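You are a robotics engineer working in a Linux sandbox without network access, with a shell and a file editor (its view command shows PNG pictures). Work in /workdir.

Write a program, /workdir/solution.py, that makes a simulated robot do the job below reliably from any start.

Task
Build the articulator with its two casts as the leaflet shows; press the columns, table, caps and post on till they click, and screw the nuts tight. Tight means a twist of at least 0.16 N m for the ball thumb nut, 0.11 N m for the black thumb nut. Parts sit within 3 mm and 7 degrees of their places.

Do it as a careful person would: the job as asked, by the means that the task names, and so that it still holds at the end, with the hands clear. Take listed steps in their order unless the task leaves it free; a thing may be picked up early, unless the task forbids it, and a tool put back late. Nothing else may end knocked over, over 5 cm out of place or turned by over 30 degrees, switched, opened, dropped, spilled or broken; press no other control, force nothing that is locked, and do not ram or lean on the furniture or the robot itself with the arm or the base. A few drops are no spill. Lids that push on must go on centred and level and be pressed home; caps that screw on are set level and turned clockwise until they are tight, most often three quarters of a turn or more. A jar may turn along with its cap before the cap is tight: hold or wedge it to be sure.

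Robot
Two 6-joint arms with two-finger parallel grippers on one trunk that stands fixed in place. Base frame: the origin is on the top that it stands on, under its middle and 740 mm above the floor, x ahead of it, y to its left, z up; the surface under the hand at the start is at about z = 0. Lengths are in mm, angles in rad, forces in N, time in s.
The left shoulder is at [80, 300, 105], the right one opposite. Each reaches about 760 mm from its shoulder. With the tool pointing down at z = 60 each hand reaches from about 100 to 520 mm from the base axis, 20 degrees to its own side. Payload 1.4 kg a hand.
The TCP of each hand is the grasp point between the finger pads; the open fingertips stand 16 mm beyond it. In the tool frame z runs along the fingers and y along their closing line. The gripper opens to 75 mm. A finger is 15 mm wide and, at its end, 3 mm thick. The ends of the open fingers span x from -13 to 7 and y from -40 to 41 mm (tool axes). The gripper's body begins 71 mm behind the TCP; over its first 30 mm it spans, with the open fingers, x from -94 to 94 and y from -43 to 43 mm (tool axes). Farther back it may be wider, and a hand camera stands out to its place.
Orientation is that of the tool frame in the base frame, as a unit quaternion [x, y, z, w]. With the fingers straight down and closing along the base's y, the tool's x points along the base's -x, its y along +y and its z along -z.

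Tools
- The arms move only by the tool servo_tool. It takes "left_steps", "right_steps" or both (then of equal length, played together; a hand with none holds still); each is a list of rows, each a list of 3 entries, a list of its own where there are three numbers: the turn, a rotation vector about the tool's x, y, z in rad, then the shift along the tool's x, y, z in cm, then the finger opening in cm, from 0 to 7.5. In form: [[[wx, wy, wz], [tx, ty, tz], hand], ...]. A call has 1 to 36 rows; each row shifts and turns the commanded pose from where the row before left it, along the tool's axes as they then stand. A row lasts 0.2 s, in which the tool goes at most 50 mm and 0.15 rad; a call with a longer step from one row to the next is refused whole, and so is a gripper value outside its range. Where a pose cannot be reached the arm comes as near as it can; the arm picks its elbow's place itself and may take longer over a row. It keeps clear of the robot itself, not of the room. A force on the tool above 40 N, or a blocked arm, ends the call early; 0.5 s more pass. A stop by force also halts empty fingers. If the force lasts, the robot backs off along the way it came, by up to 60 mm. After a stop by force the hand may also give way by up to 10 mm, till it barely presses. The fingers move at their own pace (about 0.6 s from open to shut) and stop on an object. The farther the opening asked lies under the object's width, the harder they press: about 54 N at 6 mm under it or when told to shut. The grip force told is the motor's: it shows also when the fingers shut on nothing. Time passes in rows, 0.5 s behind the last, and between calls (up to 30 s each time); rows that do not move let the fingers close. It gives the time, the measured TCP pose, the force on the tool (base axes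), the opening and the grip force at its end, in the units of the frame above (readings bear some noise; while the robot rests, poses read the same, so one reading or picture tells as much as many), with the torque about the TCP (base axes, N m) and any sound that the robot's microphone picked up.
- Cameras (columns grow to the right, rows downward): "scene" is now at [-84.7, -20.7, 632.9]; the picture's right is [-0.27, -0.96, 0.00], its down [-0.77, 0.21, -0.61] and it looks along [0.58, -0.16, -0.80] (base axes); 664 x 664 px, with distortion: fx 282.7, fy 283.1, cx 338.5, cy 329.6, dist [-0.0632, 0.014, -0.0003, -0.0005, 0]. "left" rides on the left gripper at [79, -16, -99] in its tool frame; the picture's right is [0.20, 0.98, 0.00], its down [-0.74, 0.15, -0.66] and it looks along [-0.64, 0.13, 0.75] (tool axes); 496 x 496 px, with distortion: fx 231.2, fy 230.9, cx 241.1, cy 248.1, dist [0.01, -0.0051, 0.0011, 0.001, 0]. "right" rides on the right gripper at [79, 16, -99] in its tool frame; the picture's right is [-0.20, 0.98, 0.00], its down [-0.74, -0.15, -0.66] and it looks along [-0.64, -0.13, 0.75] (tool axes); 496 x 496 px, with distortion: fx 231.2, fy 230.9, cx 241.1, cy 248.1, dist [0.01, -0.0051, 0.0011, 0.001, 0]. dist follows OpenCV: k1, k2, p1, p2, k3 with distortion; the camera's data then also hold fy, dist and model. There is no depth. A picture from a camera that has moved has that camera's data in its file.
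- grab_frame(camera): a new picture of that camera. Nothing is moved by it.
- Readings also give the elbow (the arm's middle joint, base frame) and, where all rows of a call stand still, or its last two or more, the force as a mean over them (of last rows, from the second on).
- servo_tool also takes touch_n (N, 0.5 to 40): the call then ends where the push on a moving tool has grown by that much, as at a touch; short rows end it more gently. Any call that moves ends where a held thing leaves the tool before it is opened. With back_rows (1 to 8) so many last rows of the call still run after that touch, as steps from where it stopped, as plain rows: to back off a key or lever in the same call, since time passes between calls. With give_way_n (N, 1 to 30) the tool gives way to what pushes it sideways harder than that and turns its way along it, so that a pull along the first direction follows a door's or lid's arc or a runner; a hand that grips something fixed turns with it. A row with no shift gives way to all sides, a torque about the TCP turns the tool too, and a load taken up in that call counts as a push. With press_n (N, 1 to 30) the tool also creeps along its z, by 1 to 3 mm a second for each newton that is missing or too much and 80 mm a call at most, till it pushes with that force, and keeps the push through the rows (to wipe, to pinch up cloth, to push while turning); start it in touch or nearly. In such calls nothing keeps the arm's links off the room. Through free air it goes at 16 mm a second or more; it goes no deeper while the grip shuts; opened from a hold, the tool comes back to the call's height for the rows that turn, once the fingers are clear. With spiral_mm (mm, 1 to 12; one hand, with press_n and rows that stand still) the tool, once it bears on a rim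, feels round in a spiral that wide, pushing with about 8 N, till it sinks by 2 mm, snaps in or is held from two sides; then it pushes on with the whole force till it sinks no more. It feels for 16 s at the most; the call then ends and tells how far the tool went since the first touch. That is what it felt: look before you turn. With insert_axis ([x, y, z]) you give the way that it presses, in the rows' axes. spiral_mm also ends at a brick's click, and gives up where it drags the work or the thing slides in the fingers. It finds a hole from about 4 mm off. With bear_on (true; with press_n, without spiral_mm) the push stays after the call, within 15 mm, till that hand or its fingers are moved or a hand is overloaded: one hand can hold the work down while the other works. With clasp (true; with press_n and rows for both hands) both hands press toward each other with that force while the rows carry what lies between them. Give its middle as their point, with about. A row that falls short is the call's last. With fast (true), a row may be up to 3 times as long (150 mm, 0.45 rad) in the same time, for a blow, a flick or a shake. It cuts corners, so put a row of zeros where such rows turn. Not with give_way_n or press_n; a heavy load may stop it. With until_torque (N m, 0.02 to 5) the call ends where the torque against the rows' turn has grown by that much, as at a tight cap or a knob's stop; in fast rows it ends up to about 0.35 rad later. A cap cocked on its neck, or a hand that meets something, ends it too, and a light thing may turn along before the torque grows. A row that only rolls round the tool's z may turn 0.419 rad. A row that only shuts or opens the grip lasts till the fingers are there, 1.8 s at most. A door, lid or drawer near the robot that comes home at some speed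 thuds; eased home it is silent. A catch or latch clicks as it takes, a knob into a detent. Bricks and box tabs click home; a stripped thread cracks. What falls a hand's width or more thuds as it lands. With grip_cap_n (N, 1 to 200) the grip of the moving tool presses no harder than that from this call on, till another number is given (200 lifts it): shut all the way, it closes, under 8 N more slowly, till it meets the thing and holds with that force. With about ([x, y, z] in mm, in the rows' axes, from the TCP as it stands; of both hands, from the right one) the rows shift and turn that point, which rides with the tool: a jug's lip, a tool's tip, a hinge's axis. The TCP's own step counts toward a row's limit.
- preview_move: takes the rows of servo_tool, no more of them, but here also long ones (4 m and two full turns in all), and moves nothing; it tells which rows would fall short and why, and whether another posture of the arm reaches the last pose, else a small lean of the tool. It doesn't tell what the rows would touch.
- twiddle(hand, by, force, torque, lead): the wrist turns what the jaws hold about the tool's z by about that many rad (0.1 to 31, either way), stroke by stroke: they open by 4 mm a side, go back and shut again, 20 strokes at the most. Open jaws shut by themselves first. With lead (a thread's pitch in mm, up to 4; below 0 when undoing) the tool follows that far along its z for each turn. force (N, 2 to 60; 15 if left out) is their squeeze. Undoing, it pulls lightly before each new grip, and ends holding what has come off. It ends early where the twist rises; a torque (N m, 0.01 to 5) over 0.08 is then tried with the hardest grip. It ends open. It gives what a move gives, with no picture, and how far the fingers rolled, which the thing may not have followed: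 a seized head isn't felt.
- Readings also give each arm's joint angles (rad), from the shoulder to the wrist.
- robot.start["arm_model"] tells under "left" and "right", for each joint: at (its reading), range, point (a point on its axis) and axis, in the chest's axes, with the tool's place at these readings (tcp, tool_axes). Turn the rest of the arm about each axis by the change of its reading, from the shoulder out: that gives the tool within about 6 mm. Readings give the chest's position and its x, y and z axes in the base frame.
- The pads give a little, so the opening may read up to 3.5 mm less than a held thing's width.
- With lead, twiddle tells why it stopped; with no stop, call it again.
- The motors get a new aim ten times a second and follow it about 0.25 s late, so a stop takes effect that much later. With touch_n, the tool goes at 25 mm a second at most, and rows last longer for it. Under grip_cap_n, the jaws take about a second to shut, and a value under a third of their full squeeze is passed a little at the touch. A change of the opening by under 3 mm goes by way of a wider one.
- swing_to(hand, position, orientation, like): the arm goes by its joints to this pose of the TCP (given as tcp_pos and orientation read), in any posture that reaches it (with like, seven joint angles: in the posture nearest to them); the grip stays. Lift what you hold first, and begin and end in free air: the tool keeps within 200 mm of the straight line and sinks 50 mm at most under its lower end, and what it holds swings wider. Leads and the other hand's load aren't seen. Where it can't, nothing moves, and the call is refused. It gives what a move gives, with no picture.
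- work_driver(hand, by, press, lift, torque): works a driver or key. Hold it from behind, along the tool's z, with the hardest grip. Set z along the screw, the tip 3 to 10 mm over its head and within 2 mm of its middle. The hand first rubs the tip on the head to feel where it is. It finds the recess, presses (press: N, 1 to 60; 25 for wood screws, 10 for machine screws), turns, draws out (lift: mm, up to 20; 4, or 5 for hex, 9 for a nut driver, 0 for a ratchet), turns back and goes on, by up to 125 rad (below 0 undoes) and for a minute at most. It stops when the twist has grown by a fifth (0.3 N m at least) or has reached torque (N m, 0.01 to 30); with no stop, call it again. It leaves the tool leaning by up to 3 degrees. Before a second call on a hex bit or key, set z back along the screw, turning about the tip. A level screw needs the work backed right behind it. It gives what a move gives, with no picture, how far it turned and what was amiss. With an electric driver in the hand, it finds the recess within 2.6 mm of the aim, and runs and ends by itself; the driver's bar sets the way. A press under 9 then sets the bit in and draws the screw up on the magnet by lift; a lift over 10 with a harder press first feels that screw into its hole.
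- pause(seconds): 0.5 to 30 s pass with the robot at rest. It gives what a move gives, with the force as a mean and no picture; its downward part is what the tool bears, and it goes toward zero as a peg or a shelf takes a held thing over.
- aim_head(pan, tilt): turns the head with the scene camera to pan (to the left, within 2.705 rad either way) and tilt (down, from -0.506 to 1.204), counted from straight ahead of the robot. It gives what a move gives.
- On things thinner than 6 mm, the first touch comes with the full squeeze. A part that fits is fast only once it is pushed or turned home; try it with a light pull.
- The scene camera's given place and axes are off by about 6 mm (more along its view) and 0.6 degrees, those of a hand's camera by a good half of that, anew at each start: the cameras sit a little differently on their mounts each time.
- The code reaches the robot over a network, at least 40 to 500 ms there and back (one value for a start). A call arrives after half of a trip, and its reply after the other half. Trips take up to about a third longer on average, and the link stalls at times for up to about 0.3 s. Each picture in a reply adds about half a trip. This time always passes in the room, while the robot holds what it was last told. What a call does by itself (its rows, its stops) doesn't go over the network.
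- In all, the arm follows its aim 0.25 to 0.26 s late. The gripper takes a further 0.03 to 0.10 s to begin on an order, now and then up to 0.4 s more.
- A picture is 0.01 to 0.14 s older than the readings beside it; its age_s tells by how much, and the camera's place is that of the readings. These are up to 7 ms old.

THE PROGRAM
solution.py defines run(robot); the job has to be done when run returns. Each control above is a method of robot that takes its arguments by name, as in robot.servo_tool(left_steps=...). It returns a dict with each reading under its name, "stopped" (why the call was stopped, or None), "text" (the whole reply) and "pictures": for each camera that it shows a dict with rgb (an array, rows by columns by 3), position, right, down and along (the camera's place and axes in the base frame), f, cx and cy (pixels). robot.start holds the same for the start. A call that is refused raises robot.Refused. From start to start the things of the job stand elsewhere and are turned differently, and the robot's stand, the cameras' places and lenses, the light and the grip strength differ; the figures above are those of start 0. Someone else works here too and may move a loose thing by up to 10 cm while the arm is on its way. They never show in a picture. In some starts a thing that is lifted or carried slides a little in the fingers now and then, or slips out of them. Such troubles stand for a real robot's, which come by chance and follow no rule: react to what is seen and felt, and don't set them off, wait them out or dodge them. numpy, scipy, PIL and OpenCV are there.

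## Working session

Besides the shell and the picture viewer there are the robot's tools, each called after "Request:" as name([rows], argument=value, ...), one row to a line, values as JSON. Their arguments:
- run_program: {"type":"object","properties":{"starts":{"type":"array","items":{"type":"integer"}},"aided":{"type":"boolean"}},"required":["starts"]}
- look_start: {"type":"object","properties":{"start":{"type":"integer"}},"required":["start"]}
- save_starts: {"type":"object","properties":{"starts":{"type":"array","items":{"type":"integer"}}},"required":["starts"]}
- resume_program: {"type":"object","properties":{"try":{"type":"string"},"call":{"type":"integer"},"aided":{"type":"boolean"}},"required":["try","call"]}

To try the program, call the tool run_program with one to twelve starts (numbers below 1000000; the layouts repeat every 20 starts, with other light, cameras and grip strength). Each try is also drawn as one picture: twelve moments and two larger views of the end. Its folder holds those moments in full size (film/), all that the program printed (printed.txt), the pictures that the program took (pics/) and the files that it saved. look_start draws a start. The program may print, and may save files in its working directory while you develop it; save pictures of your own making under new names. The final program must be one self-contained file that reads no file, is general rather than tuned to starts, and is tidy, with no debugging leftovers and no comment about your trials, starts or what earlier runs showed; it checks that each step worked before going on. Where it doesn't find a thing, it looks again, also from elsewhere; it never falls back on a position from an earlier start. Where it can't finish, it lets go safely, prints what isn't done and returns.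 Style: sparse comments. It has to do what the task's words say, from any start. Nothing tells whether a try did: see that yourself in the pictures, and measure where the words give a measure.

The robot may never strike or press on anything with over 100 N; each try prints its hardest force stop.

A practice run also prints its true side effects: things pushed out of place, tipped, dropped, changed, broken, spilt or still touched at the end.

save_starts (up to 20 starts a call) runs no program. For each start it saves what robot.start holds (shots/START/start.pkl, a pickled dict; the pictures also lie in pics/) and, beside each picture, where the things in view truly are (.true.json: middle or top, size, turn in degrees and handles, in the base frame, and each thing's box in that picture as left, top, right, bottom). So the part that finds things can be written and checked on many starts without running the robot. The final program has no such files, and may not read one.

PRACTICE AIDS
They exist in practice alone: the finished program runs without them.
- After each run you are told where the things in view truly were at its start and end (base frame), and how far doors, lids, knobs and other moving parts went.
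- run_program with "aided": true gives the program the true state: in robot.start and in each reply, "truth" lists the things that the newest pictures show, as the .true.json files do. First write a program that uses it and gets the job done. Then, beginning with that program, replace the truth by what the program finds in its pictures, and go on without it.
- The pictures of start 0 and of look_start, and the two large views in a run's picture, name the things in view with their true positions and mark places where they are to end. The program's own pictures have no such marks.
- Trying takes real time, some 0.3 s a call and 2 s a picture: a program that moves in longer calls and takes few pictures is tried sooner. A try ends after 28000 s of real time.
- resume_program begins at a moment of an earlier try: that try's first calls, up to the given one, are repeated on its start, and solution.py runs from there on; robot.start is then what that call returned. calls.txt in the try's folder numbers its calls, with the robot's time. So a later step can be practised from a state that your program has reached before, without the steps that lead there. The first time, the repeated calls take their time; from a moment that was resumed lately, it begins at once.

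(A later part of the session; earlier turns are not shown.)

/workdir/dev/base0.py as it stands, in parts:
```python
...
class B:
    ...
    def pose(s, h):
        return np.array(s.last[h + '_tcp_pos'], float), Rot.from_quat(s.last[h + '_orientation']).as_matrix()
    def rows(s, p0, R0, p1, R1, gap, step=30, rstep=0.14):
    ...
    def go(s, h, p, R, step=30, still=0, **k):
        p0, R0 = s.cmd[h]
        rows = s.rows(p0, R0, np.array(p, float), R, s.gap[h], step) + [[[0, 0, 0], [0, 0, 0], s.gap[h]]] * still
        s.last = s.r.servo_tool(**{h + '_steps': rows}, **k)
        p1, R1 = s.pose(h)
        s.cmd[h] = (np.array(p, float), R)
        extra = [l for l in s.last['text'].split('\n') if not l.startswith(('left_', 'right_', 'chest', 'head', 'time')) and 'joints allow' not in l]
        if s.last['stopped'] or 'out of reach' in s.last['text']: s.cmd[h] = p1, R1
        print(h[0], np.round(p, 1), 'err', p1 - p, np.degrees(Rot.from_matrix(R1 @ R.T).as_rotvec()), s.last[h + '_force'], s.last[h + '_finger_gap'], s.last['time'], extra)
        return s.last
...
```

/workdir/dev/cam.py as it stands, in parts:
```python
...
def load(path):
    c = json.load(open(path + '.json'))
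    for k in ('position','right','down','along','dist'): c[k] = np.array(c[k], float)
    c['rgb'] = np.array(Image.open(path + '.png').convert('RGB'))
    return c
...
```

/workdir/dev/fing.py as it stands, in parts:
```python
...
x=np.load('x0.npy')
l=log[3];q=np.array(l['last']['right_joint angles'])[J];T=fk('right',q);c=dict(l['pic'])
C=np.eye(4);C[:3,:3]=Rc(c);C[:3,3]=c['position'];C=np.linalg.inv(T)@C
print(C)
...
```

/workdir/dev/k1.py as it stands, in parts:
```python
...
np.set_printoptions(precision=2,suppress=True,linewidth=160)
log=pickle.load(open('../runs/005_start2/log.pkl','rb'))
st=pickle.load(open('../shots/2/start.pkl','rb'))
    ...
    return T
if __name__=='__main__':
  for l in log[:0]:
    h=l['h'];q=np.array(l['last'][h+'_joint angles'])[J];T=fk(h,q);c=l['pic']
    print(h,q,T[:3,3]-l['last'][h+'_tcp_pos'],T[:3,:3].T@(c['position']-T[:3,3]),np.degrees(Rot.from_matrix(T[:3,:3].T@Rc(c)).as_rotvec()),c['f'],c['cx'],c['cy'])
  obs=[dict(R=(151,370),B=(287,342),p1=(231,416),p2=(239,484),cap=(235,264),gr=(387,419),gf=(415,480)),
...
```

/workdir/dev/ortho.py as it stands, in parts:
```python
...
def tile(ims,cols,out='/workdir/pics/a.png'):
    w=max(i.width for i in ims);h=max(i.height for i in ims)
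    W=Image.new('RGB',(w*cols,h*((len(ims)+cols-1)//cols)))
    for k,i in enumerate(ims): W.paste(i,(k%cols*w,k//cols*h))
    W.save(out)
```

View /workdir/pics/a.png

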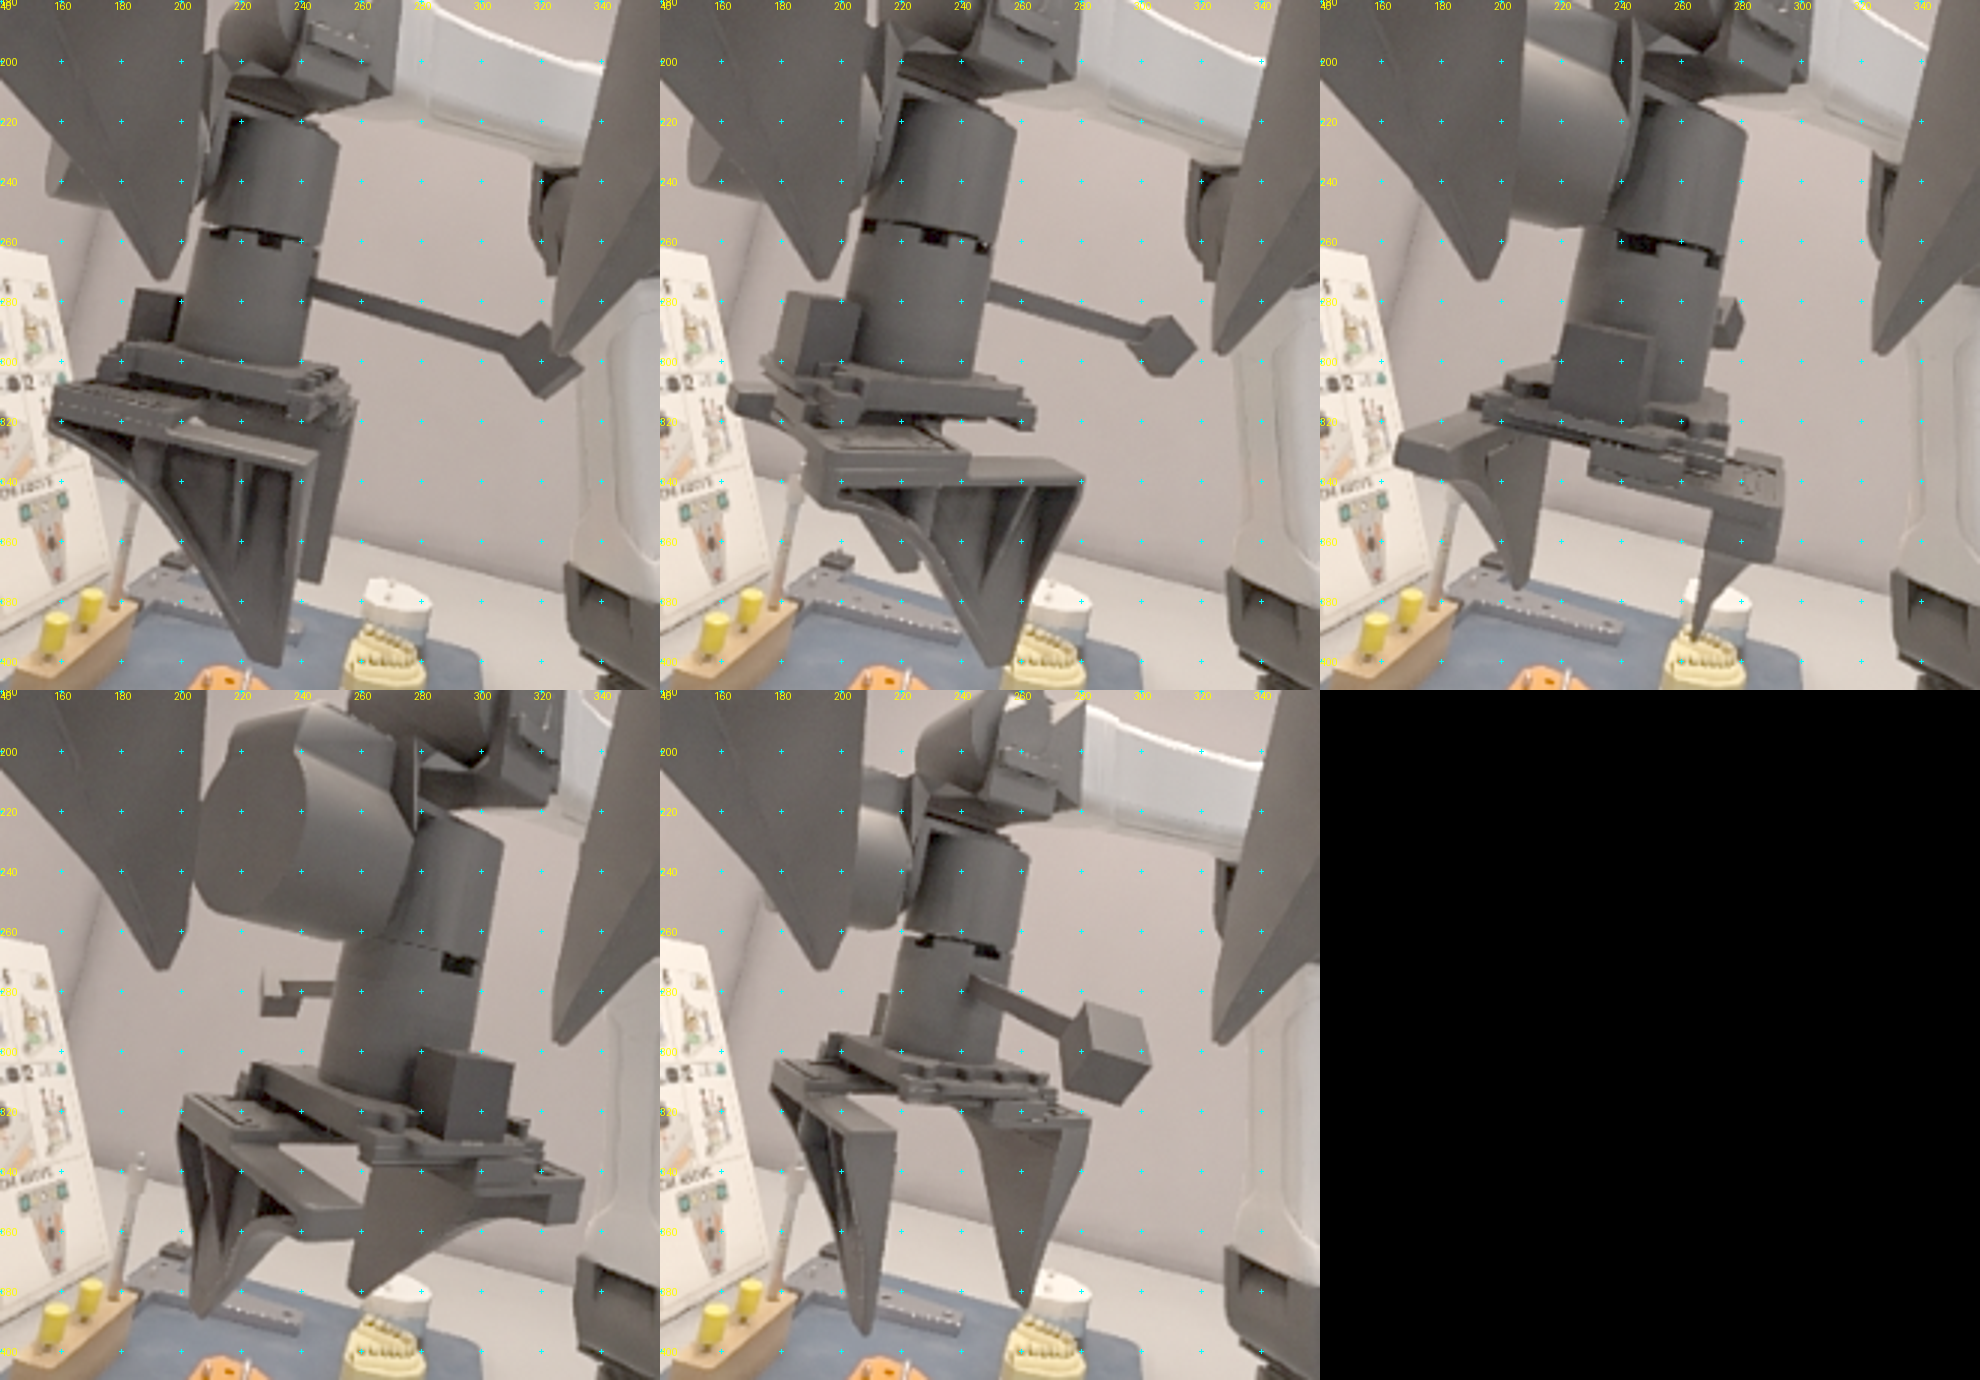

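```bash
mkdir -p /workdir/src; cd /workdir/src; cat > a_geom.py <<'EOF'
"""Builds the dental articulator of the leaflet.

Every part has a small solid model. The models' edges are fitted to the pictures in one Kalman
filter that also learns how far the arms and cameras lie from their readings.
Lengths are in mm. A part's frame has z up from its foot and x toward the articulator's hinge.
"""
import cv2
import numpy as np
from scipy.spatial import ConvexHull
from scipy.spatial.transform import Rotation

HANDS = ('left', 'right')
UP = np.array([0., 0., 1.])


# ---------------------------------------------------------------- rigid motions

def rot(vector):
    return cv2.Rodrigues(np.asarray(vector, float))[0]


def rotvec(matrix):
    return Rotation.from_matrix(matrix[:3, :3]).as_rotvec()


def pose(position=(0, 0, 0), matrix=None):
    T = np.eye(4)
    T[:3, 3] = position
    if matrix is not None:
        T[:3, :3] = matrix
    return T


def flat(x=0., y=0., z=0., yaw=0.):
    return pose((x, y, z), rot(UP * yaw))


def inv(T):
    return pose(-T[:3, :3].T @ T[:3, 3], T[:3, :3].T)


def carry(T, points):
    return np.asarray(points, float) @ T[:3, :3].T + T[:3, 3]


def nudge(T, step):
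    """T shifted by step[:3] and turned about its own origin by step[3:], both in outer axes."""
    return pose(T[:3, 3] + step[:3], rot(step[3:]) @ T[:3, :3])


def between(A, B):
    """The step that nudges A to B."""
    return np.r_[B[:3, 3] - A[:3, 3], rotvec(B[:3, :3] @ A[:3, :3].T)]


def skew(v):
    return np.array([[0, -v[2], v[1]], [v[2], 0, -v[0]], [-v[1], v[0], 0]])


def lever(offset):
    """Maps a step of a body about one point to the same step about a point at this offset."""
    A = np.eye(6)
    A[:3, 3:] = -skew(offset)
    return A


def turned(matrix):
    return np.kron(np.eye(2), matrix[:3, :3])


def unit(v):
    return v / np.maximum(np.linalg.norm(v, axis=-1, keepdims=True), 1e-9)


def norm(v):
    return float(np.linalg.norm(v))


def yaw_of(T):
    return np.arctan2(T[1, 0], T[0, 0])


def tilt_of(T):
    return np.arccos(np.clip(T[2, 2], -1, 1))


def wrap(angle):
    return (angle + np.pi) % (2 * np.pi) - np.pi


# ---------------------------------------------------------------- solid models

def circle(radius, x=0., y=0., n=32):
    a = np.arange(n) * 2 * np.pi / n
    return np.c_[x + radius * np.cos(a), y + radius * np.sin(a)]


def rounded(x0, x1, y0, y1, radius):
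    corners = ((x1, y1, -1, -1), (x0, y1, 1, -1), (x0, y0, 1, 1), (x1, y0, -1, 1))
    return np.array([(x + radius * (i + np.cos(a)), y + radius * (j + np.sin(a)))
                     for k, (x, y, i, j) in enumerate(corners)
                     for a in (k + np.linspace(0, 1, 5)) * np.pi / 2])


def mirrored(half):
    """A counter-clockwise outline from its left half, listed from the rear to the front."""
    return np.array(list(half) + [(x, -y) for x, y in half[::-1] if y], float)


class Shape:
    """Convex solids, and sample points on every edge that a picture could show."""
    SPACING = 2.0

    def __init__(self):
        self.hulls, self.rows = [], []

    def hull(self, points, colour):
        points = np.asarray(points, float)
        planes = np.unique(np.round(ConvexHull(points).equations, 5), axis=0)
        middle = (points.min(0) + points.max(0)) / 2
        self.hulls.append((planes, middle, np.linalg.norm(points - middle, axis=1).max(), colour, points))
        return self

    def edges(self, a, b, n1, n2, sharp):
        """Edges from a to b between faces n1 and n2; blunt ones show only on the outline."""
        a, b, n1, n2 = np.broadcast_arrays(*map(np.atleast_2d, (a, b, n1, n2)))
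        length = np.linalg.norm(b - a, axis=1)
        count = np.ceil(length / self.SPACING + 0.013).astype(int)
        i = np.repeat(np.arange(len(a)), count)
        share = (np.arange(len(i)) - (np.cumsum(count) - count)[i] + 0.5) / count[i]
        self.rows.append(np.c_[a[i] + (b - a)[i] * share[:, None], ((b - a) / count[:, None])[i],
                               n1[i], n2[i], np.broadcast_to(sharp, len(a))[i]])
        return self

    def loft(self, levels, colour, rims=None):
        """A solid through outlines [(z, polygon)]; rims lists the outlines that show as edges."""
        V = np.array([np.c_[p, np.full(len(p), z)] for z, p in levels])
        ahead = np.roll(V, -1, axis=1)
        faces = unit(np.cross(ahead[:-1] - V[:-1] + ahead[1:] - V[1:], V[1:] - V[:-1]))
        ends = np.broadcast_to(UP, (1,) + V.shape[1:])
        stack = np.concatenate([-ends, faces, ends])
        for k in range(len(V)):
            if rims is None or k in rims:
                self.edges(V[k], ahead[k], stack[k], stack[k + 1], True)
            elif 0 < k < len(V) - 1 or k == len(V) - 1:
                self.edges(V[k], ahead[k], stack[k], stack[k + 1], False)
        for k, side in enumerate(faces):
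            self.edges(V[k], V[k + 1], np.roll(side, 1, axis=0), side, False)
        return self.hull(V.reshape(-1, 3), colour)

    def prism(self, outline, z0, z1, colour, rims=None):
        return self.loft([(z0, outline), (z1, outline)], colour, rims)

    def lathe(self, profile, colour, x=0., y=0., rims=None):
        n = 32 if max(r for r, _ in profile) > 5 else 16
        return self.loft([(z, circle(r, x, y, n)) for r, z in profile], colour, rims)

    def rod(self, radius, z0, z1, colour, x=0., y=0., rims=None):
        return self.lathe([(radius, z0), (radius, z1)], colour, x, y, rims)

    def peg(self, radius, z0, z1, x=0., y=0., colour='steel', nose=3.):
        return self.lathe([(radius, z0), (radius, z1 - nose), (radius * .5, z1)], colour, x, y, rims=())

    def mark(self, outline, z):
        a = np.c_[outline, np.full(len(outline), z)]
        return self.edges(a, np.roll(a, -1, axis=0), UP, UP, True)

    def hole(self, radius, z, x=0., y=0.):
        return self.mark(circle(radius, x, y, 16 if radius < 6 else 40), z)

    def done(self):
        rows = np.concatenate(self.rows)
        self.point, self.step, self.n1, self.n2 = (rows[:, i:i + 3] for i in (0, 3, 6, 9))
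        self.sharp = rows[:, 12] > 0
        self.corners = np.concatenate([h[4] for h in self.hulls])
        self.low, self.high = self.corners.min(0), self.corners.max(0)
        self.middle = (self.low + self.high) / 2
        self.radius = np.linalg.norm(self.corners - self.middle, axis=1).max()
        return self

    def showing(self, eye):
        """Indices of the samples that lie on an edge as seen from eye."""
        view = unit(eye - self.point)
        a, b = (self.n1 * view).sum(1), (self.n2 * view).sum(1)
        return np.flatnonzero((a * b < 0) | (self.sharp & (a > .1) & (b > .1)))

    def cast(self, eye, points, margin=-0.25):
        """Where the sight lines from eye to the points first meet the shape (1 is at the point),
        and in which solid."""
        first, which = np.full(len(points), np.inf), np.full(len(points), -1)
        ray = points - eye
        way = unit(ray)

        def near(index, middle, radius):
            along = way[index] @ (middle - eye)
            return index[(middle - eye) @ (middle - eye) - along ** 2 < (radius + max(margin, 0)) ** 2]

        close = near(np.arange(len(points)), self.middle, self.radius)
        for k, (planes, middle, radius, _, _) in enumerate(self.hulls if len(close) else ()):
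            i = near(close, middle, radius)
            if len(i):
                rate = ray[i] @ planes[:, :3].T
                t = (margin - planes[:, :3] @ eye - planes[:, 3]) / np.where(abs(rate) < 1e-9, 1e-9, rate)
                enter = np.where(rate < -1e-9, t, 0).max(1)
                hit = (enter < np.where(rate >= -1e-9, t, np.inf).min(1)) & (enter < first[i])
                first[i[hit]], which[i[hit]] = enter[hit], k
        return first, which

    def distance(self, points, reach=25.):
        """A lower bound of the points' least distance from the shape."""
        least = reach
        points = points[((points > self.low - reach) & (points < self.high + reach)).all(1)]
        for planes, middle, radius, _, _ in self.hulls if len(points) else ():
            near = points[((points - middle) ** 2).sum(1) < (radius + max(least, 0)) ** 2]
            if len(near):
                least = min(least, (near @ planes[:, :3].T + planes[:, 3]).max(1).min())
        return least

EOF
cat > c_cam.py <<'EOF'

# ---------------------------------------------------------------- pictures

class Picture:
    """One camera frame with its lens, and the edge measures that the fitting needs."""
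    BINS = 8

    def __init__(self, data):
        self.rgb = np.asarray(data['rgb'])
        self.size = self.rgb.shape[0]
        self.focal = np.array([data['f'], data.get('fy', data['f'])])
        self.centre = np.array([data['cx'], data['cy']])
        self.dist = np.array(data.get('dist', np.zeros(5)), float)
        u, _, v = np.linalg.svd(np.array([data['right'], data['down'], data['along']], float).T)
        self.told = pose(data['position'], u @ v)
        self.image = cv2.GaussianBlur(self.rgb.astype(np.float32), (0, 0), 0.6)
        self.maps = {}

    def project(self, local):
        x, y = (local[:, :2] / np.maximum(local[:, 2:], 1.)).T
        k1, k2, p1, p2, _ = self.dist
        r2 = np.minimum(x * x + y * y, 4.)
        gain = 1 + r2 * (k1 + k2 * r2)
        return np.c_[x * gain + 2 * p1 * x * y + p2 * (r2 + 2 * x * x),
                     y * gain + p1 * (r2 + 2 * y * y) + 2 * p2 * x * y] * self.focal + self.centre

    def rays(self, pixels):
        K = np.array([[self.focal[0], 0, self.centre[0]], [0, self.focal[1], self.centre[1]], [0, 0, 1]])
        xy = cv2.undistortPoints(np.asarray(pixels, float).reshape(-1, 1, 2), K, self.dist).reshape(-1, 2)
        return np.c_[xy, np.ones(len(xy))]

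    def inside(self, pixels, border=5):
        return ((pixels > border) & (pixels < self.size - 1 - border)).all(-1)

    def sample(self, pixels, how=cv2.INTER_LINEAR):
        grid = np.asarray(pixels, np.float32)
        grid = grid.reshape(len(grid), -1, 2)
        out = [cv2.remap(self.image, g, None, how, borderMode=cv2.BORDER_REPLICATE)
               for g in np.array_split(grid, len(grid) // 30000 + 1)]
        return np.concatenate(out).reshape(np.shape(pixels)[:-1] + (3,))

    def edge_map(self, blur):
        """For each edge direction, how much every pixel looks like such an edge (0 to 1)."""
        if blur not in self.maps:
            gx, gy = (cv2.Sobel(self.image, cv2.CV_32F, *d, scale=1 / 8) for d in ((1, 0), (0, 1)))
            xx, xy, yy = (gx * gx).sum(2), (gx * gy).sum(2), (gy * gy).sum(2)
            size = np.sqrt(xx + yy)
            around = cv2.dilate(size, np.ones((3, 3)))
            strength = size / (around + 4) * (size / (around + 1e-3)) ** 2
            angle = np.arctan2(2 * xy, xx - yy)
            layers = [strength * np.maximum(np.cos(angle - k * 2 * np.pi / self.BINS), 0) ** 2
                      for k in range(self.BINS)]
            grow = np.ones((2 * int(blur // 2) + 1,) * 2)
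            self.maps[blur] = np.array([cv2.GaussianBlur(cv2.dilate(m.astype(np.float32), grow), (0, 0), .7 * blur)
                                        for m in layers])
        return self.maps[blur]

    def find_edges(self, pixels, normals, reach):
        """Offset along each normal to the likeliest edge, its strength and its step in brightness."""
        offsets = np.arange(-reach - 1, reach + 1.01, 0.5)
        along = normals[:, ::-1] * (1, -1)
        line = pixels[:, None] + offsets[None, :, None] * normals[:, None]
        profile = sum(self.sample(line + s * along[:, None], cv2.INTER_CUBIC) for s in (-.7, .7)) / 2
        slope = profile[:, 2:] - profile[:, :-2]
        size = np.linalg.norm(slope, axis=2)
        mid, before, after = size[:, 1:-1], size[:, :-2], size[:, 2:]
        offsets = offsets[2:-2]
        peak = np.where((mid >= before) & (mid > after), mid, 0)
        k = (np.sqrt(peak) * np.exp(-.5 * (offsets / (.6 * reach)) ** 2)).argmax(1)
        i = np.arange(len(k))
        bend = np.minimum(before[i, k] + after[i, k] - 2 * mid[i, k], -1e-6)
        offset = offsets[k] + np.clip(.25 * (before[i, k] - after[i, k]) / bend, -.25, .25)
        near, far = profile[i, np.maximum(k - 1, 0)], profile[i, np.minimum(k + 5, profile.shape[1] - 1)]
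        contrast = (far - near).sum(1) / ((far + near).sum(1) + 1)
        return offset, peak[i, k], contrast

EOF
cat > ../dev/models.py <<'EOF'
import sys; sys.path.insert(0,'/workdir/src')
exec(open('/workdir/src/a_geom.py').read()); exec(open('/workdir/src/c_cam.py').read())
import json,os
D0=dict(b_h=18,b_x=22,b_y=75,b_r=8,b_w0=45,b_x1=-82,b_w1=35,b_x2=-135,b_w2=20,b_disc=14.6,span=55,b_pr=4.4,b_ph=12,b_p1=-42,b_p2=-76,b_p3=-118,b_r1=3.7,b_r2=2.7,b_r3=3.2,b_h1=7,b_h2=7,b_h3=8,
 c_r=9.5,c_h=68,c_sr=3,c_top=86,bar_x=11,bar_y=68,bar_r=5,bar_h=10,bar_o=3.8,bar_i=3.6,bar_iy=28,
 n_r=11.6,n_h=14,n_r1=5,n_r2=2.6,n_z2=23,n_br=5.5,n_bz=27.5,t_r=16,t_h=12,k_r=14.6,k_h=14,e_r=11.3,e_h=12,r_r=9,r_h=14,p_r=8,p_h=34,
 o_x0=27.5,o_y0=22,o_x1=18,o_y1=32,o_x2=-8,o_y2=28,o_x3=-23.5,o_y3=15,o_x4=-27.5,g_h=8,g_r1=4.2,g_r2=3.2,g_x1=18,g_x2=-16,g_px=8,g_py=16,g_pr=3,g_ph=8,
 l_z1=14,l_z2=26,u_z0=12,u_z1=26,u_z2=39,u_ph=8,a_h=8,a_hr=3.5,a_px=20,a_pr=3,a_ph=8,a_sx=-6,a_sr=2.6,a_top=27,
 f_h=10,f_x=13,f_y=68,f_w0=22,f_x1=-130,f_w1=12,f_bh=16,f_b=13,f_h1=-41,f_h2=-66,f_h3=-118,f_r1=3.8,f_r2=3.8,f_r3=4.4,f_lr=2.9,f_pr=3,f_ph=9,f_qh=9,
 y_r=7,y_z=41,y_top=57,y_sr=2.5,k_x=14,k_y=56,k_z=36,k_c=4,
 w_h=11,w_f=5,w_w=6.5,w_i=4.5,w_0=22.,w_1=25,w_2=0,w_3=18.5,w_4=-12,w_5=12,w_6=-16.5,w_7=4,
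 F_x0=5.5,F_xa=-3.5,F_u0=2.2,F_z0=16.3,F_x1=5.7,F_u1=7.2,F_xb=-25,F_x2=6,F_u2=23.5,F_z2=-48,F_xc=-47,F_u3=25,F_z3=-62,F_xd=-16,F_z1=-11)
def outline(d): return mirrored([(d['o_x0'],d['o_y0']),(d['o_x1'],d['o_y1']),(d['o_x2'],d['o_y2']),(d['o_x3'],d['o_y3']),(d['o_x4'],0)])
def base(d):
    s=Shape().prism(rounded(-d['b_x'],d['b_x'],-d['b_y'],d['b_y'],d['b_r']),0,d['b_h'],'white')
    s.prism(mirrored([(-d['b_x'],d['b_w0']),(d['b_x1'],d['b_w1']),(d['b_x2'],d['b_w2'])]),0,d['b_h'],'white')
    for y in (d['span'],-d['span']): s.hole(d['b_disc'],d['b_h'],0,y).peg(d['b_pr'],d['b_h'],d['b_h']+d['b_ph'],0,y)
    for i in '123': s.peg(d['b_r'+i],d['b_h'],d['b_h']+d['b_h'+i],d['b_p'+i])
    return s.done()
def column(d): return Shape().rod(d['c_r'],0,d['c_h'],'red').peg(d['c_sr'],d['c_h'],d['c_top']).done()
def bar(d):
    s=Shape().prism(rounded(-d['bar_x'],d['bar_x'],-d['bar_y'],d['bar_y'],d['bar_r']),0,d['bar_h'],'steel')
    for k in (1,-1): s.hole(d['bar_o'],d['bar_h'],0,k*d['span']).hole(d['bar_i'],d['bar_h'],0,k*d['bar_iy'])
    return s.done()
def ball(d):
    s=Shape().rod(d['n_r'],0,d['n_h'],'brass').lathe([(d['n_r1'],d['n_h']),(d['n_r2'],d['n_z2'])],'steel',rims=())
    return s.lathe([(d['n_br']*np.cos(a),d['n_bz']+d['n_br']*np.sin(a)) for a in np.linspace(-1.1,1.45,9)],'steel',rims=()).done()
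def rod(k): return lambda d: Shape().rod(d[k+'_r'],0,d[k+'_h'],'black').done()
def green(d):
    s=Shape().prism(outline(d),0,d['g_h'],'green').hole(d['g_r1'],d['g_h'],d['g_x1']).hole(d['g_r2'],d['g_h'],d['g_x2'])
    for k in (1,-1): s.peg(d['g_pr'],d['g_h'],d['g_h']+d['g_ph'],d['g_px'],k*d['g_py'])
    return s.done()
def arch(d): return mirrored([(d['w_0'],d['w_1']),(d['w_2'],d['w_3']),(d['w_4'],d['w_5']),(d['w_6'],d['w_7'])])
def ridge(s,path,u0,u1,z0,z1,edges=True):
    t=unit(np.diff(path,axis=0));n=np.c_[t[:,1],-t[:,0]]
    m=np.r_[n[:1],(n[1:]+n[:-1])/(1+(n[1:]*n[:-1]).sum(1))[:,None],n[-1:]]
    for i in range(len(t)):
        c=lambda j,u,z:np.r_[path[j]+m[j]*u,z]
        s.hull([c(j,u,z) for j in (i,i+1) for u in (u0,u1) for z in (z0,z1)],'pink')
        N=np.r_[n[i],0]
        if edges:
            for u,sg in ((u0,-1),(u1,1)):
                for z,up in ((z0,-1),(z1,1)): s.edges(c(i,u,z),c(i+1,u,z),N*sg,UP*up,True)
def lower(d):
    s=Shape().prism(outline(d),0,d['l_z1'],'white').prism(outline(d),d['l_z1'],d['l_z2'],'yellow',rims=(1,))
    ridge(s,arch(d),-5.5,5.5,d['l_z2'],40,False)
    return s.done()
def upper(d):
    s=Shape().prism(outline(d),d['u_z0'],d['u_z1'],'blue').prism(outline(d),d['u_z1'],d['u_z2'],'white',rims=(1,))
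    for k in (1,-1): s.peg(d['g_pr'],d['u_z2'],d['u_z2']+d['u_ph'],d['g_px'],k*d['g_py'])
    ridge(s,arch(d),-5.5,5.5,0,d['u_z0'],False)
    return s.done()
def wax(d):
    s=Shape()
    ridge(s,arch(d),d['w_i'],d['w_w'],0,d['w_h']);ridge(s,arch(d),-d['w_w'],-d['w_i'],0,d['w_h']);ridge(s,arch(d),-d['w_i'],d['w_i'],0,d['w_f'],False)
    return s.done()
def orange(d):
    s=Shape().prism(outline(d),0,d['a_h'],'orange').peg(d['a_pr'],d['a_h'],d['a_h']+d['a_ph'],d['a_px']).rod(d['a_sr'],d['a_h'],d['a_top'],'steel',d['a_sx'],rims=(1,))
    for k in (1,-1): s.hole(d['a_hr'],d['a_h'],d['g_px'],k*d['g_py'])
    return s.done()
def frame(d):
    h=d['f_h'];x=d['f_x'];y=d['f_y'];w=d['f_w0']
    s=Shape().prism(mirrored([(x,y),(-x,y)]),0,h,'steel').prism(mirrored([(-x,w),(d['f_x1'],d['f_w1'])]),0,h,'steel')
    s.rows=[r[~((abs(r[:,0]+x)<.01)&(abs(r[:,1])<w-.01))] for r in s.rows]
    for k in (1,-1):
        s.prism(rounded(-d['f_b'],d['f_b'],k*d['span']-d['f_b'],k*d['span']+d['f_b'],1.5),h,d['f_bh'],'black').peg(d['f_pr'],d['f_bh'],d['f_bh']+d['f_ph'],0,k*d['span']).hole(d['f_lr'],h,0,k*d['bar_iy'])
    for i in '123': s.hole(d['f_r'+i],h,d['f_h'+i])
    return s.peg(d['f_pr'],h,h+d['f_qh']).done()
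def lock(d): return Shape().rod(d['y_r'],d['y_z'],d['y_top'],'yellow').rod(d['y_sr'],0,d['y_z'],'steel',rims=()).done()
def rack(d): return Shape().prism(rounded(-d['k_x'],d['k_x'],-d['k_y'],d['k_y'],d['k_c']),0,d['k_z'],'wood').done()
def finger(d):
    r=lambda x0,x1,u:np.array([(x1,u),(x0,u*.8),(x0,0),(x1,0)])
    L=[(d['F_z0'],r(d['F_xa'],d['F_x0'],d['F_u0'])),(d['F_z1'],r(d['F_xb'],d['F_x1'],d['F_u1'])),(d['F_z2'],r(d['F_xc'],d['F_x2'],d['F_u2'])),(d['F_z3'],r(d['F_xc']-10,d['F_x2'],d['F_u3']))][::-1]
    s=Shape()
    for a,b in zip(L,L[1:]): s.loft([a,b],'black',rims=())
    return s.done()
BUILD=dict(base=base,column=column,bar=bar,ball=ball,table=rod('t'),nut=rod('k'),teal=rod('e'),cap=rod('r'),post=rod('p'),green=green,lower=lower,upper=upper,wax=wax,orange=orange,frame=frame,lock=lock,rack=rack)
LAYOUT=[('base',310,-85,0),('column',420,155,1),('column',420,220,1),('bar',230,55,1),('ball',360,155,1),('ball',360,220,1),('table',300,155,1),('nut',405,-50,1),('teal',240,160,1),('teal',240,220,0),('cap',405,-110,0),('post',300,220,0),
 ('green',225,-200,0),('lower',230,-297,0),('upper',230,-394,0),('wax',327,60,0),('orange',320,-240,0),('frame',430,-360,0),('lock',415,-170,0),('lock',415,-210,0),('rack',415,-210,0)]
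EOF
cat > ../dev/ba.py <<'EOF'
from models import *
import pickle
from PIL import Image
np.set_printoptions(precision=2,suppress=True,linewidth=170)
BODY=Shape().prism(mirrored([(8,68),(-95,68)]),-220,-59,'black').done()
def visible(pic,C,things,gap,tool,FS):
    out=[];eye=C[:3,3]
    for k,(s,T) in enumerate(things):
        i=s.showing(carry(inv(T),eye));W=carry(T,s.point[i]);L=carry(inv(C),W);uv=pic.project(L)
        ok=pic.inside(uv)&(L[:,2]>20)&(np.linalg.norm(L,axis=1)<330)&(np.hypot(L[:,0],L[:,1])<1.7*L[:,2])
        out.append((np.full(ok.sum(),k),i[ok],W[ok]))
    K,I,W=map(np.concatenate,zip(*out));ok=np.ones(len(K),bool)
    for s,T in things: ok&=s.cast(carry(inv(T),eye),carry(inv(T),W))[0]>1
    M=np.diag([1,-1,1,1.])
    for s,T in [(BODY,tool),(FS,tool@pose((0,gap/2,0))),(FS,tool@M@pose((0,gap/2,0)))]: ok&=s.cast(carry(inv(T),eye),carry(inv(T),W),3)[0]>1
    return K[ok],I[ok],W[ok]
def geom(pic,C,W,S):
    L=carry(inv(C),W);uv=pic.project(L);t=pic.project(L+S@C[:3,:3]*.1)-uv;n=unit(t[:,::-1]*(1,-1))
    G=np.stack([(pic.project(L+e*.1)-uv)*10 for e in np.eye(3)],2)@C[:3,:3].T
    return uv,n,np.linalg.norm(t,axis=1)*10,G
def draw(pic,uv,S=2,col=None):
    im=cv2.resize(pic.rgb,None,fx=S,fy=S,interpolation=cv2.INTER_CUBIC)
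    for j,p in enumerate((uv+.5)*S-.5): cv2.circle(im,(int(round(p[0])),int(round(p[1]))),0 if S<3 else 1,(0,255,255) if col is None else col[j],-1)
    return Image.fromarray(im).rotate(180)
def loadviews():
    V=[]
    for run,sl in (('005_start2',slice(0,25)),('007_start2',slice(0,36)),('007_start7',slice(0,36))):
        L=pickle.load(open(f'../runs/{run}/log.pkl','rb'));L=L['log'] if isinstance(L,dict) else L
        for l in L[sl]:
            h=l['h'];r=l['last']
            V.append(dict(run=run,h=h,pic=Picture(l['pic']),q=np.array(r[h+'_joint angles'])[[0,1,3,4,5,6]],gap=r[h+'_finger_gap'],tool=pose(r[h+'_tcp_pos'],Rotation.from_quat(r[h+'_orientation']).as_matrix()),f=r[h+'_force'],m=r[h+'_moment']))
    return V
if __name__=='__main__':
    V=loadviews();d=D0;FS=finger(d);SH={k:f(d) for k,f in BUILD.items()}
    things=[(SH[n],flat(x,y,8)) for n,x,y,_ in LAYOUT]
    ims=[]
    for j,v in enumerate(V):
        pic=v['pic'];C=pic.told.copy()
        for it,(span,step,blur) in enumerate(((.09,.012,3),(.02,.005,1.5))):
            K,I,W=visible(pic,C,things,v['gap'],C@inv(pic.told)@v['tool'],FS)
            if len(K)<20: break
            S=np.array([things[k][0].step[i] for k,i in zip(K,I)]);uv,n,ln,G=geom(pic,C,W,S)
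            sel=np.random.default_rng(0).permutation(len(K))[:500]
            Jr=-np.einsum('nij,njk->nik',G,-np.array([skew(w) for w in W-C[:3,3]]))[sel]
            g=np.arange(-span,span+1e-6,step);H=np.stack(np.meshgrid(g,g,g),-1).reshape(-1,3)
            p=np.clip(np.round(uv[sel]+np.einsum('nij,hj->hni',Jr,H)).astype(int),0,495)
            b=np.round(np.arctan2(n[sel,1],n[sel,0])/np.pi*8).astype(int)%8
            sc=(pic.edge_map(blur)[b,p[...,1],p[...,0]]*ln[sel]).sum(1)/ln[sel].sum()
            C=nudge(C,np.r_[0,0,0,H[sc.argmax()]])
        for reach in (6,5,4,3,3,2.5):
            K,I,W=visible(pic,C,things,v['gap'],C@inv(pic.told)@v['tool'],FS)
            if len(K)<20: break
            S=np.array([things[k][0].step[i] for k,i in zip(K,I)]);uv,n,ln,G=geom(pic,C,W,S)
            o,st,_=pic.find_edges(uv,n,reach);g=np.einsum('ni,nij->nj',n,G);A=-np.c_[g,np.cross(W-C[:3,3],g)]
            w=ln/8*st/(st+8)/(1+(o/(reach/3))**2)
            C=nudge(C,np.linalg.solve(A.T@(A*w[:,None])+np.diag([.02]*3+[100]*3),A.T@(w*o)))
        v['C']=C;pic.maps={}
        e=between(pic.told,C);print(j,v['run'],v['h'],len(K),e[:3],np.degrees(e[3:]),round(np.mean((abs(o)<1)&(st>4)),2))
        if j in (1,13,17,23,44,45,50,56): ims.append(draw(pic,uv).crop((0,300,992,992)))
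    pickle.dump([v['C'] for v in V],open('C.pkl','wb'))
    from ortho import tile;tile(ims[:6],2)
EOF
cd ../dev; time python3 ba.py | awk 'NR%3==1'
```

```text
0 005_start2 right 1573 [ 1.25 -2.56  0.14] [-2.66  0.71 -0.5 ] 0.74
3 005_start2 right 1268 [ 0.09 -0.24 -3.72] [-4.24 -0.56 -1.32] 0.53
6 005_start2 right 971 [ 0.15 -1.5   0.68] [-5.43 -1.4  -0.97] 0.37
9 005_start2 right 1189 [ 2.61 -1.13  0.73] [-2.83  1.32 -0.65] 0.85
12 005_start2 right 739 [ 1.79 -2.06 -5.74] [-2.03  0.93 -0.13] 0.8
15 005_start2 right 1090 [ 0.91 -2.6   3.76] [-2.46  1.31 -0.85] 0.91
18 005_start2 right 849 [2.11 3.5  2.8 ] [-0.63  2.35 -0.49] 0.95
21 005_start2 right 1125 [2.26 3.52 3.05] [-1.46  2.26 -0.66] 0.82
24 005_start2 right 858 [ 4.35  5.01 -1.66] [-0.71  2.6  -0.39] 0.88
27 007_start2 right 1231 [-0.78 -1.28 -2.93] [-2.32 -0.09  0.09] 0.67
30 007_start2 right 1708 [ 1.02 -3.86 -5.41] [-2.02  1.09 -1.63] 0.69
33 007_start2 right 494 [ 1.26 -1.34 -4.67] [-3.52 -2.92 -5.52] 0.4
36 007_start2 right 0 [0. 0. 0.] [0. 0. 0.] 0.55
39 007_start2 right 1269 [ 0.98 -1.67 -0.21] [-4.53  0.49 -1.45] 0.48
42 007_start2 left 258 [ 0.08 -1.8   3.88] [-1.91 -0.93  2.53] 0.86
45 007_start2 left 871 [2.4  1.52 0.29] [-1.32 -0.95  3.23] 0.75
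48 007_start2 left 852 [0.25 3.13 1.59] [-0.71 -1.69  2.9 ] 0.79
51 007_start2 left 597 [ 0.47 -3.7   8.53] [-2.53 -0.33  2.3 ] 0.85
54 007_start2 left 989 [-0.85 -2.33 -1.79] [-0.73 -1.41  2.88] 0.71
57 007_start2 left 1140 [-1.16 -2.99 -1.89] [-0.82 -1.36  3.03] 0.77
60 007_start2 left 1657 [-6.8  -6.01  0.63] [-1.13 -0.02  2.83] 0.8
63 007_start7 right 1192 [ 0.62 -2.7   0.18] [-1.25  0.91  1.75] 0.67
66 007_start7 right 1696 [ 0.49 -4.24 -4.53] [-3.02  1.1   0.46] 0.64
69 007_start7 right 573 [-0.91  1.06 -3.43] [-0.99  1.94  0.7 ] 0.79
72 007_start7 right 0 [0. 0. 0.] [0. 0. 0.] 0.88
75 007_start7 right 1274 [ 3.1  -3.52 -2.47] [-3.19 -0.81  0.91] 0.54
78 007_start7 left 279 [-0.81  8.3   5.67] [ 1.32  1.52 -1.89] 0.88
81 007_start7 left 893 [1.13 0.73 2.81] [ 3.97  0.31 -1.73] 0.49
84 007_start7 left 859 [-3.07 -2.53 -0.25] [ 3.61  1.35 -1.86] 0.51
87 007_start7 left 631 [-1.09  6.44  4.98] [ 2.9   1.87 -1.37] 0.77
90 007_start7 left 1022 [0.97 4.75 3.49] [ 2.28 -0.09 -1.71] 0.54
93 007_start7 left 1155 [2.92 9.34 4.6 ] [ 1.52  0.52 -2.07] 0.75
96 007_start7 left 1571 [ 0.62  1.72 -0.99] [ 5.26 -3.58 -0.51] 0.4
real	1m4.461s
user	1m0.841s
sys	0m2.885s
```

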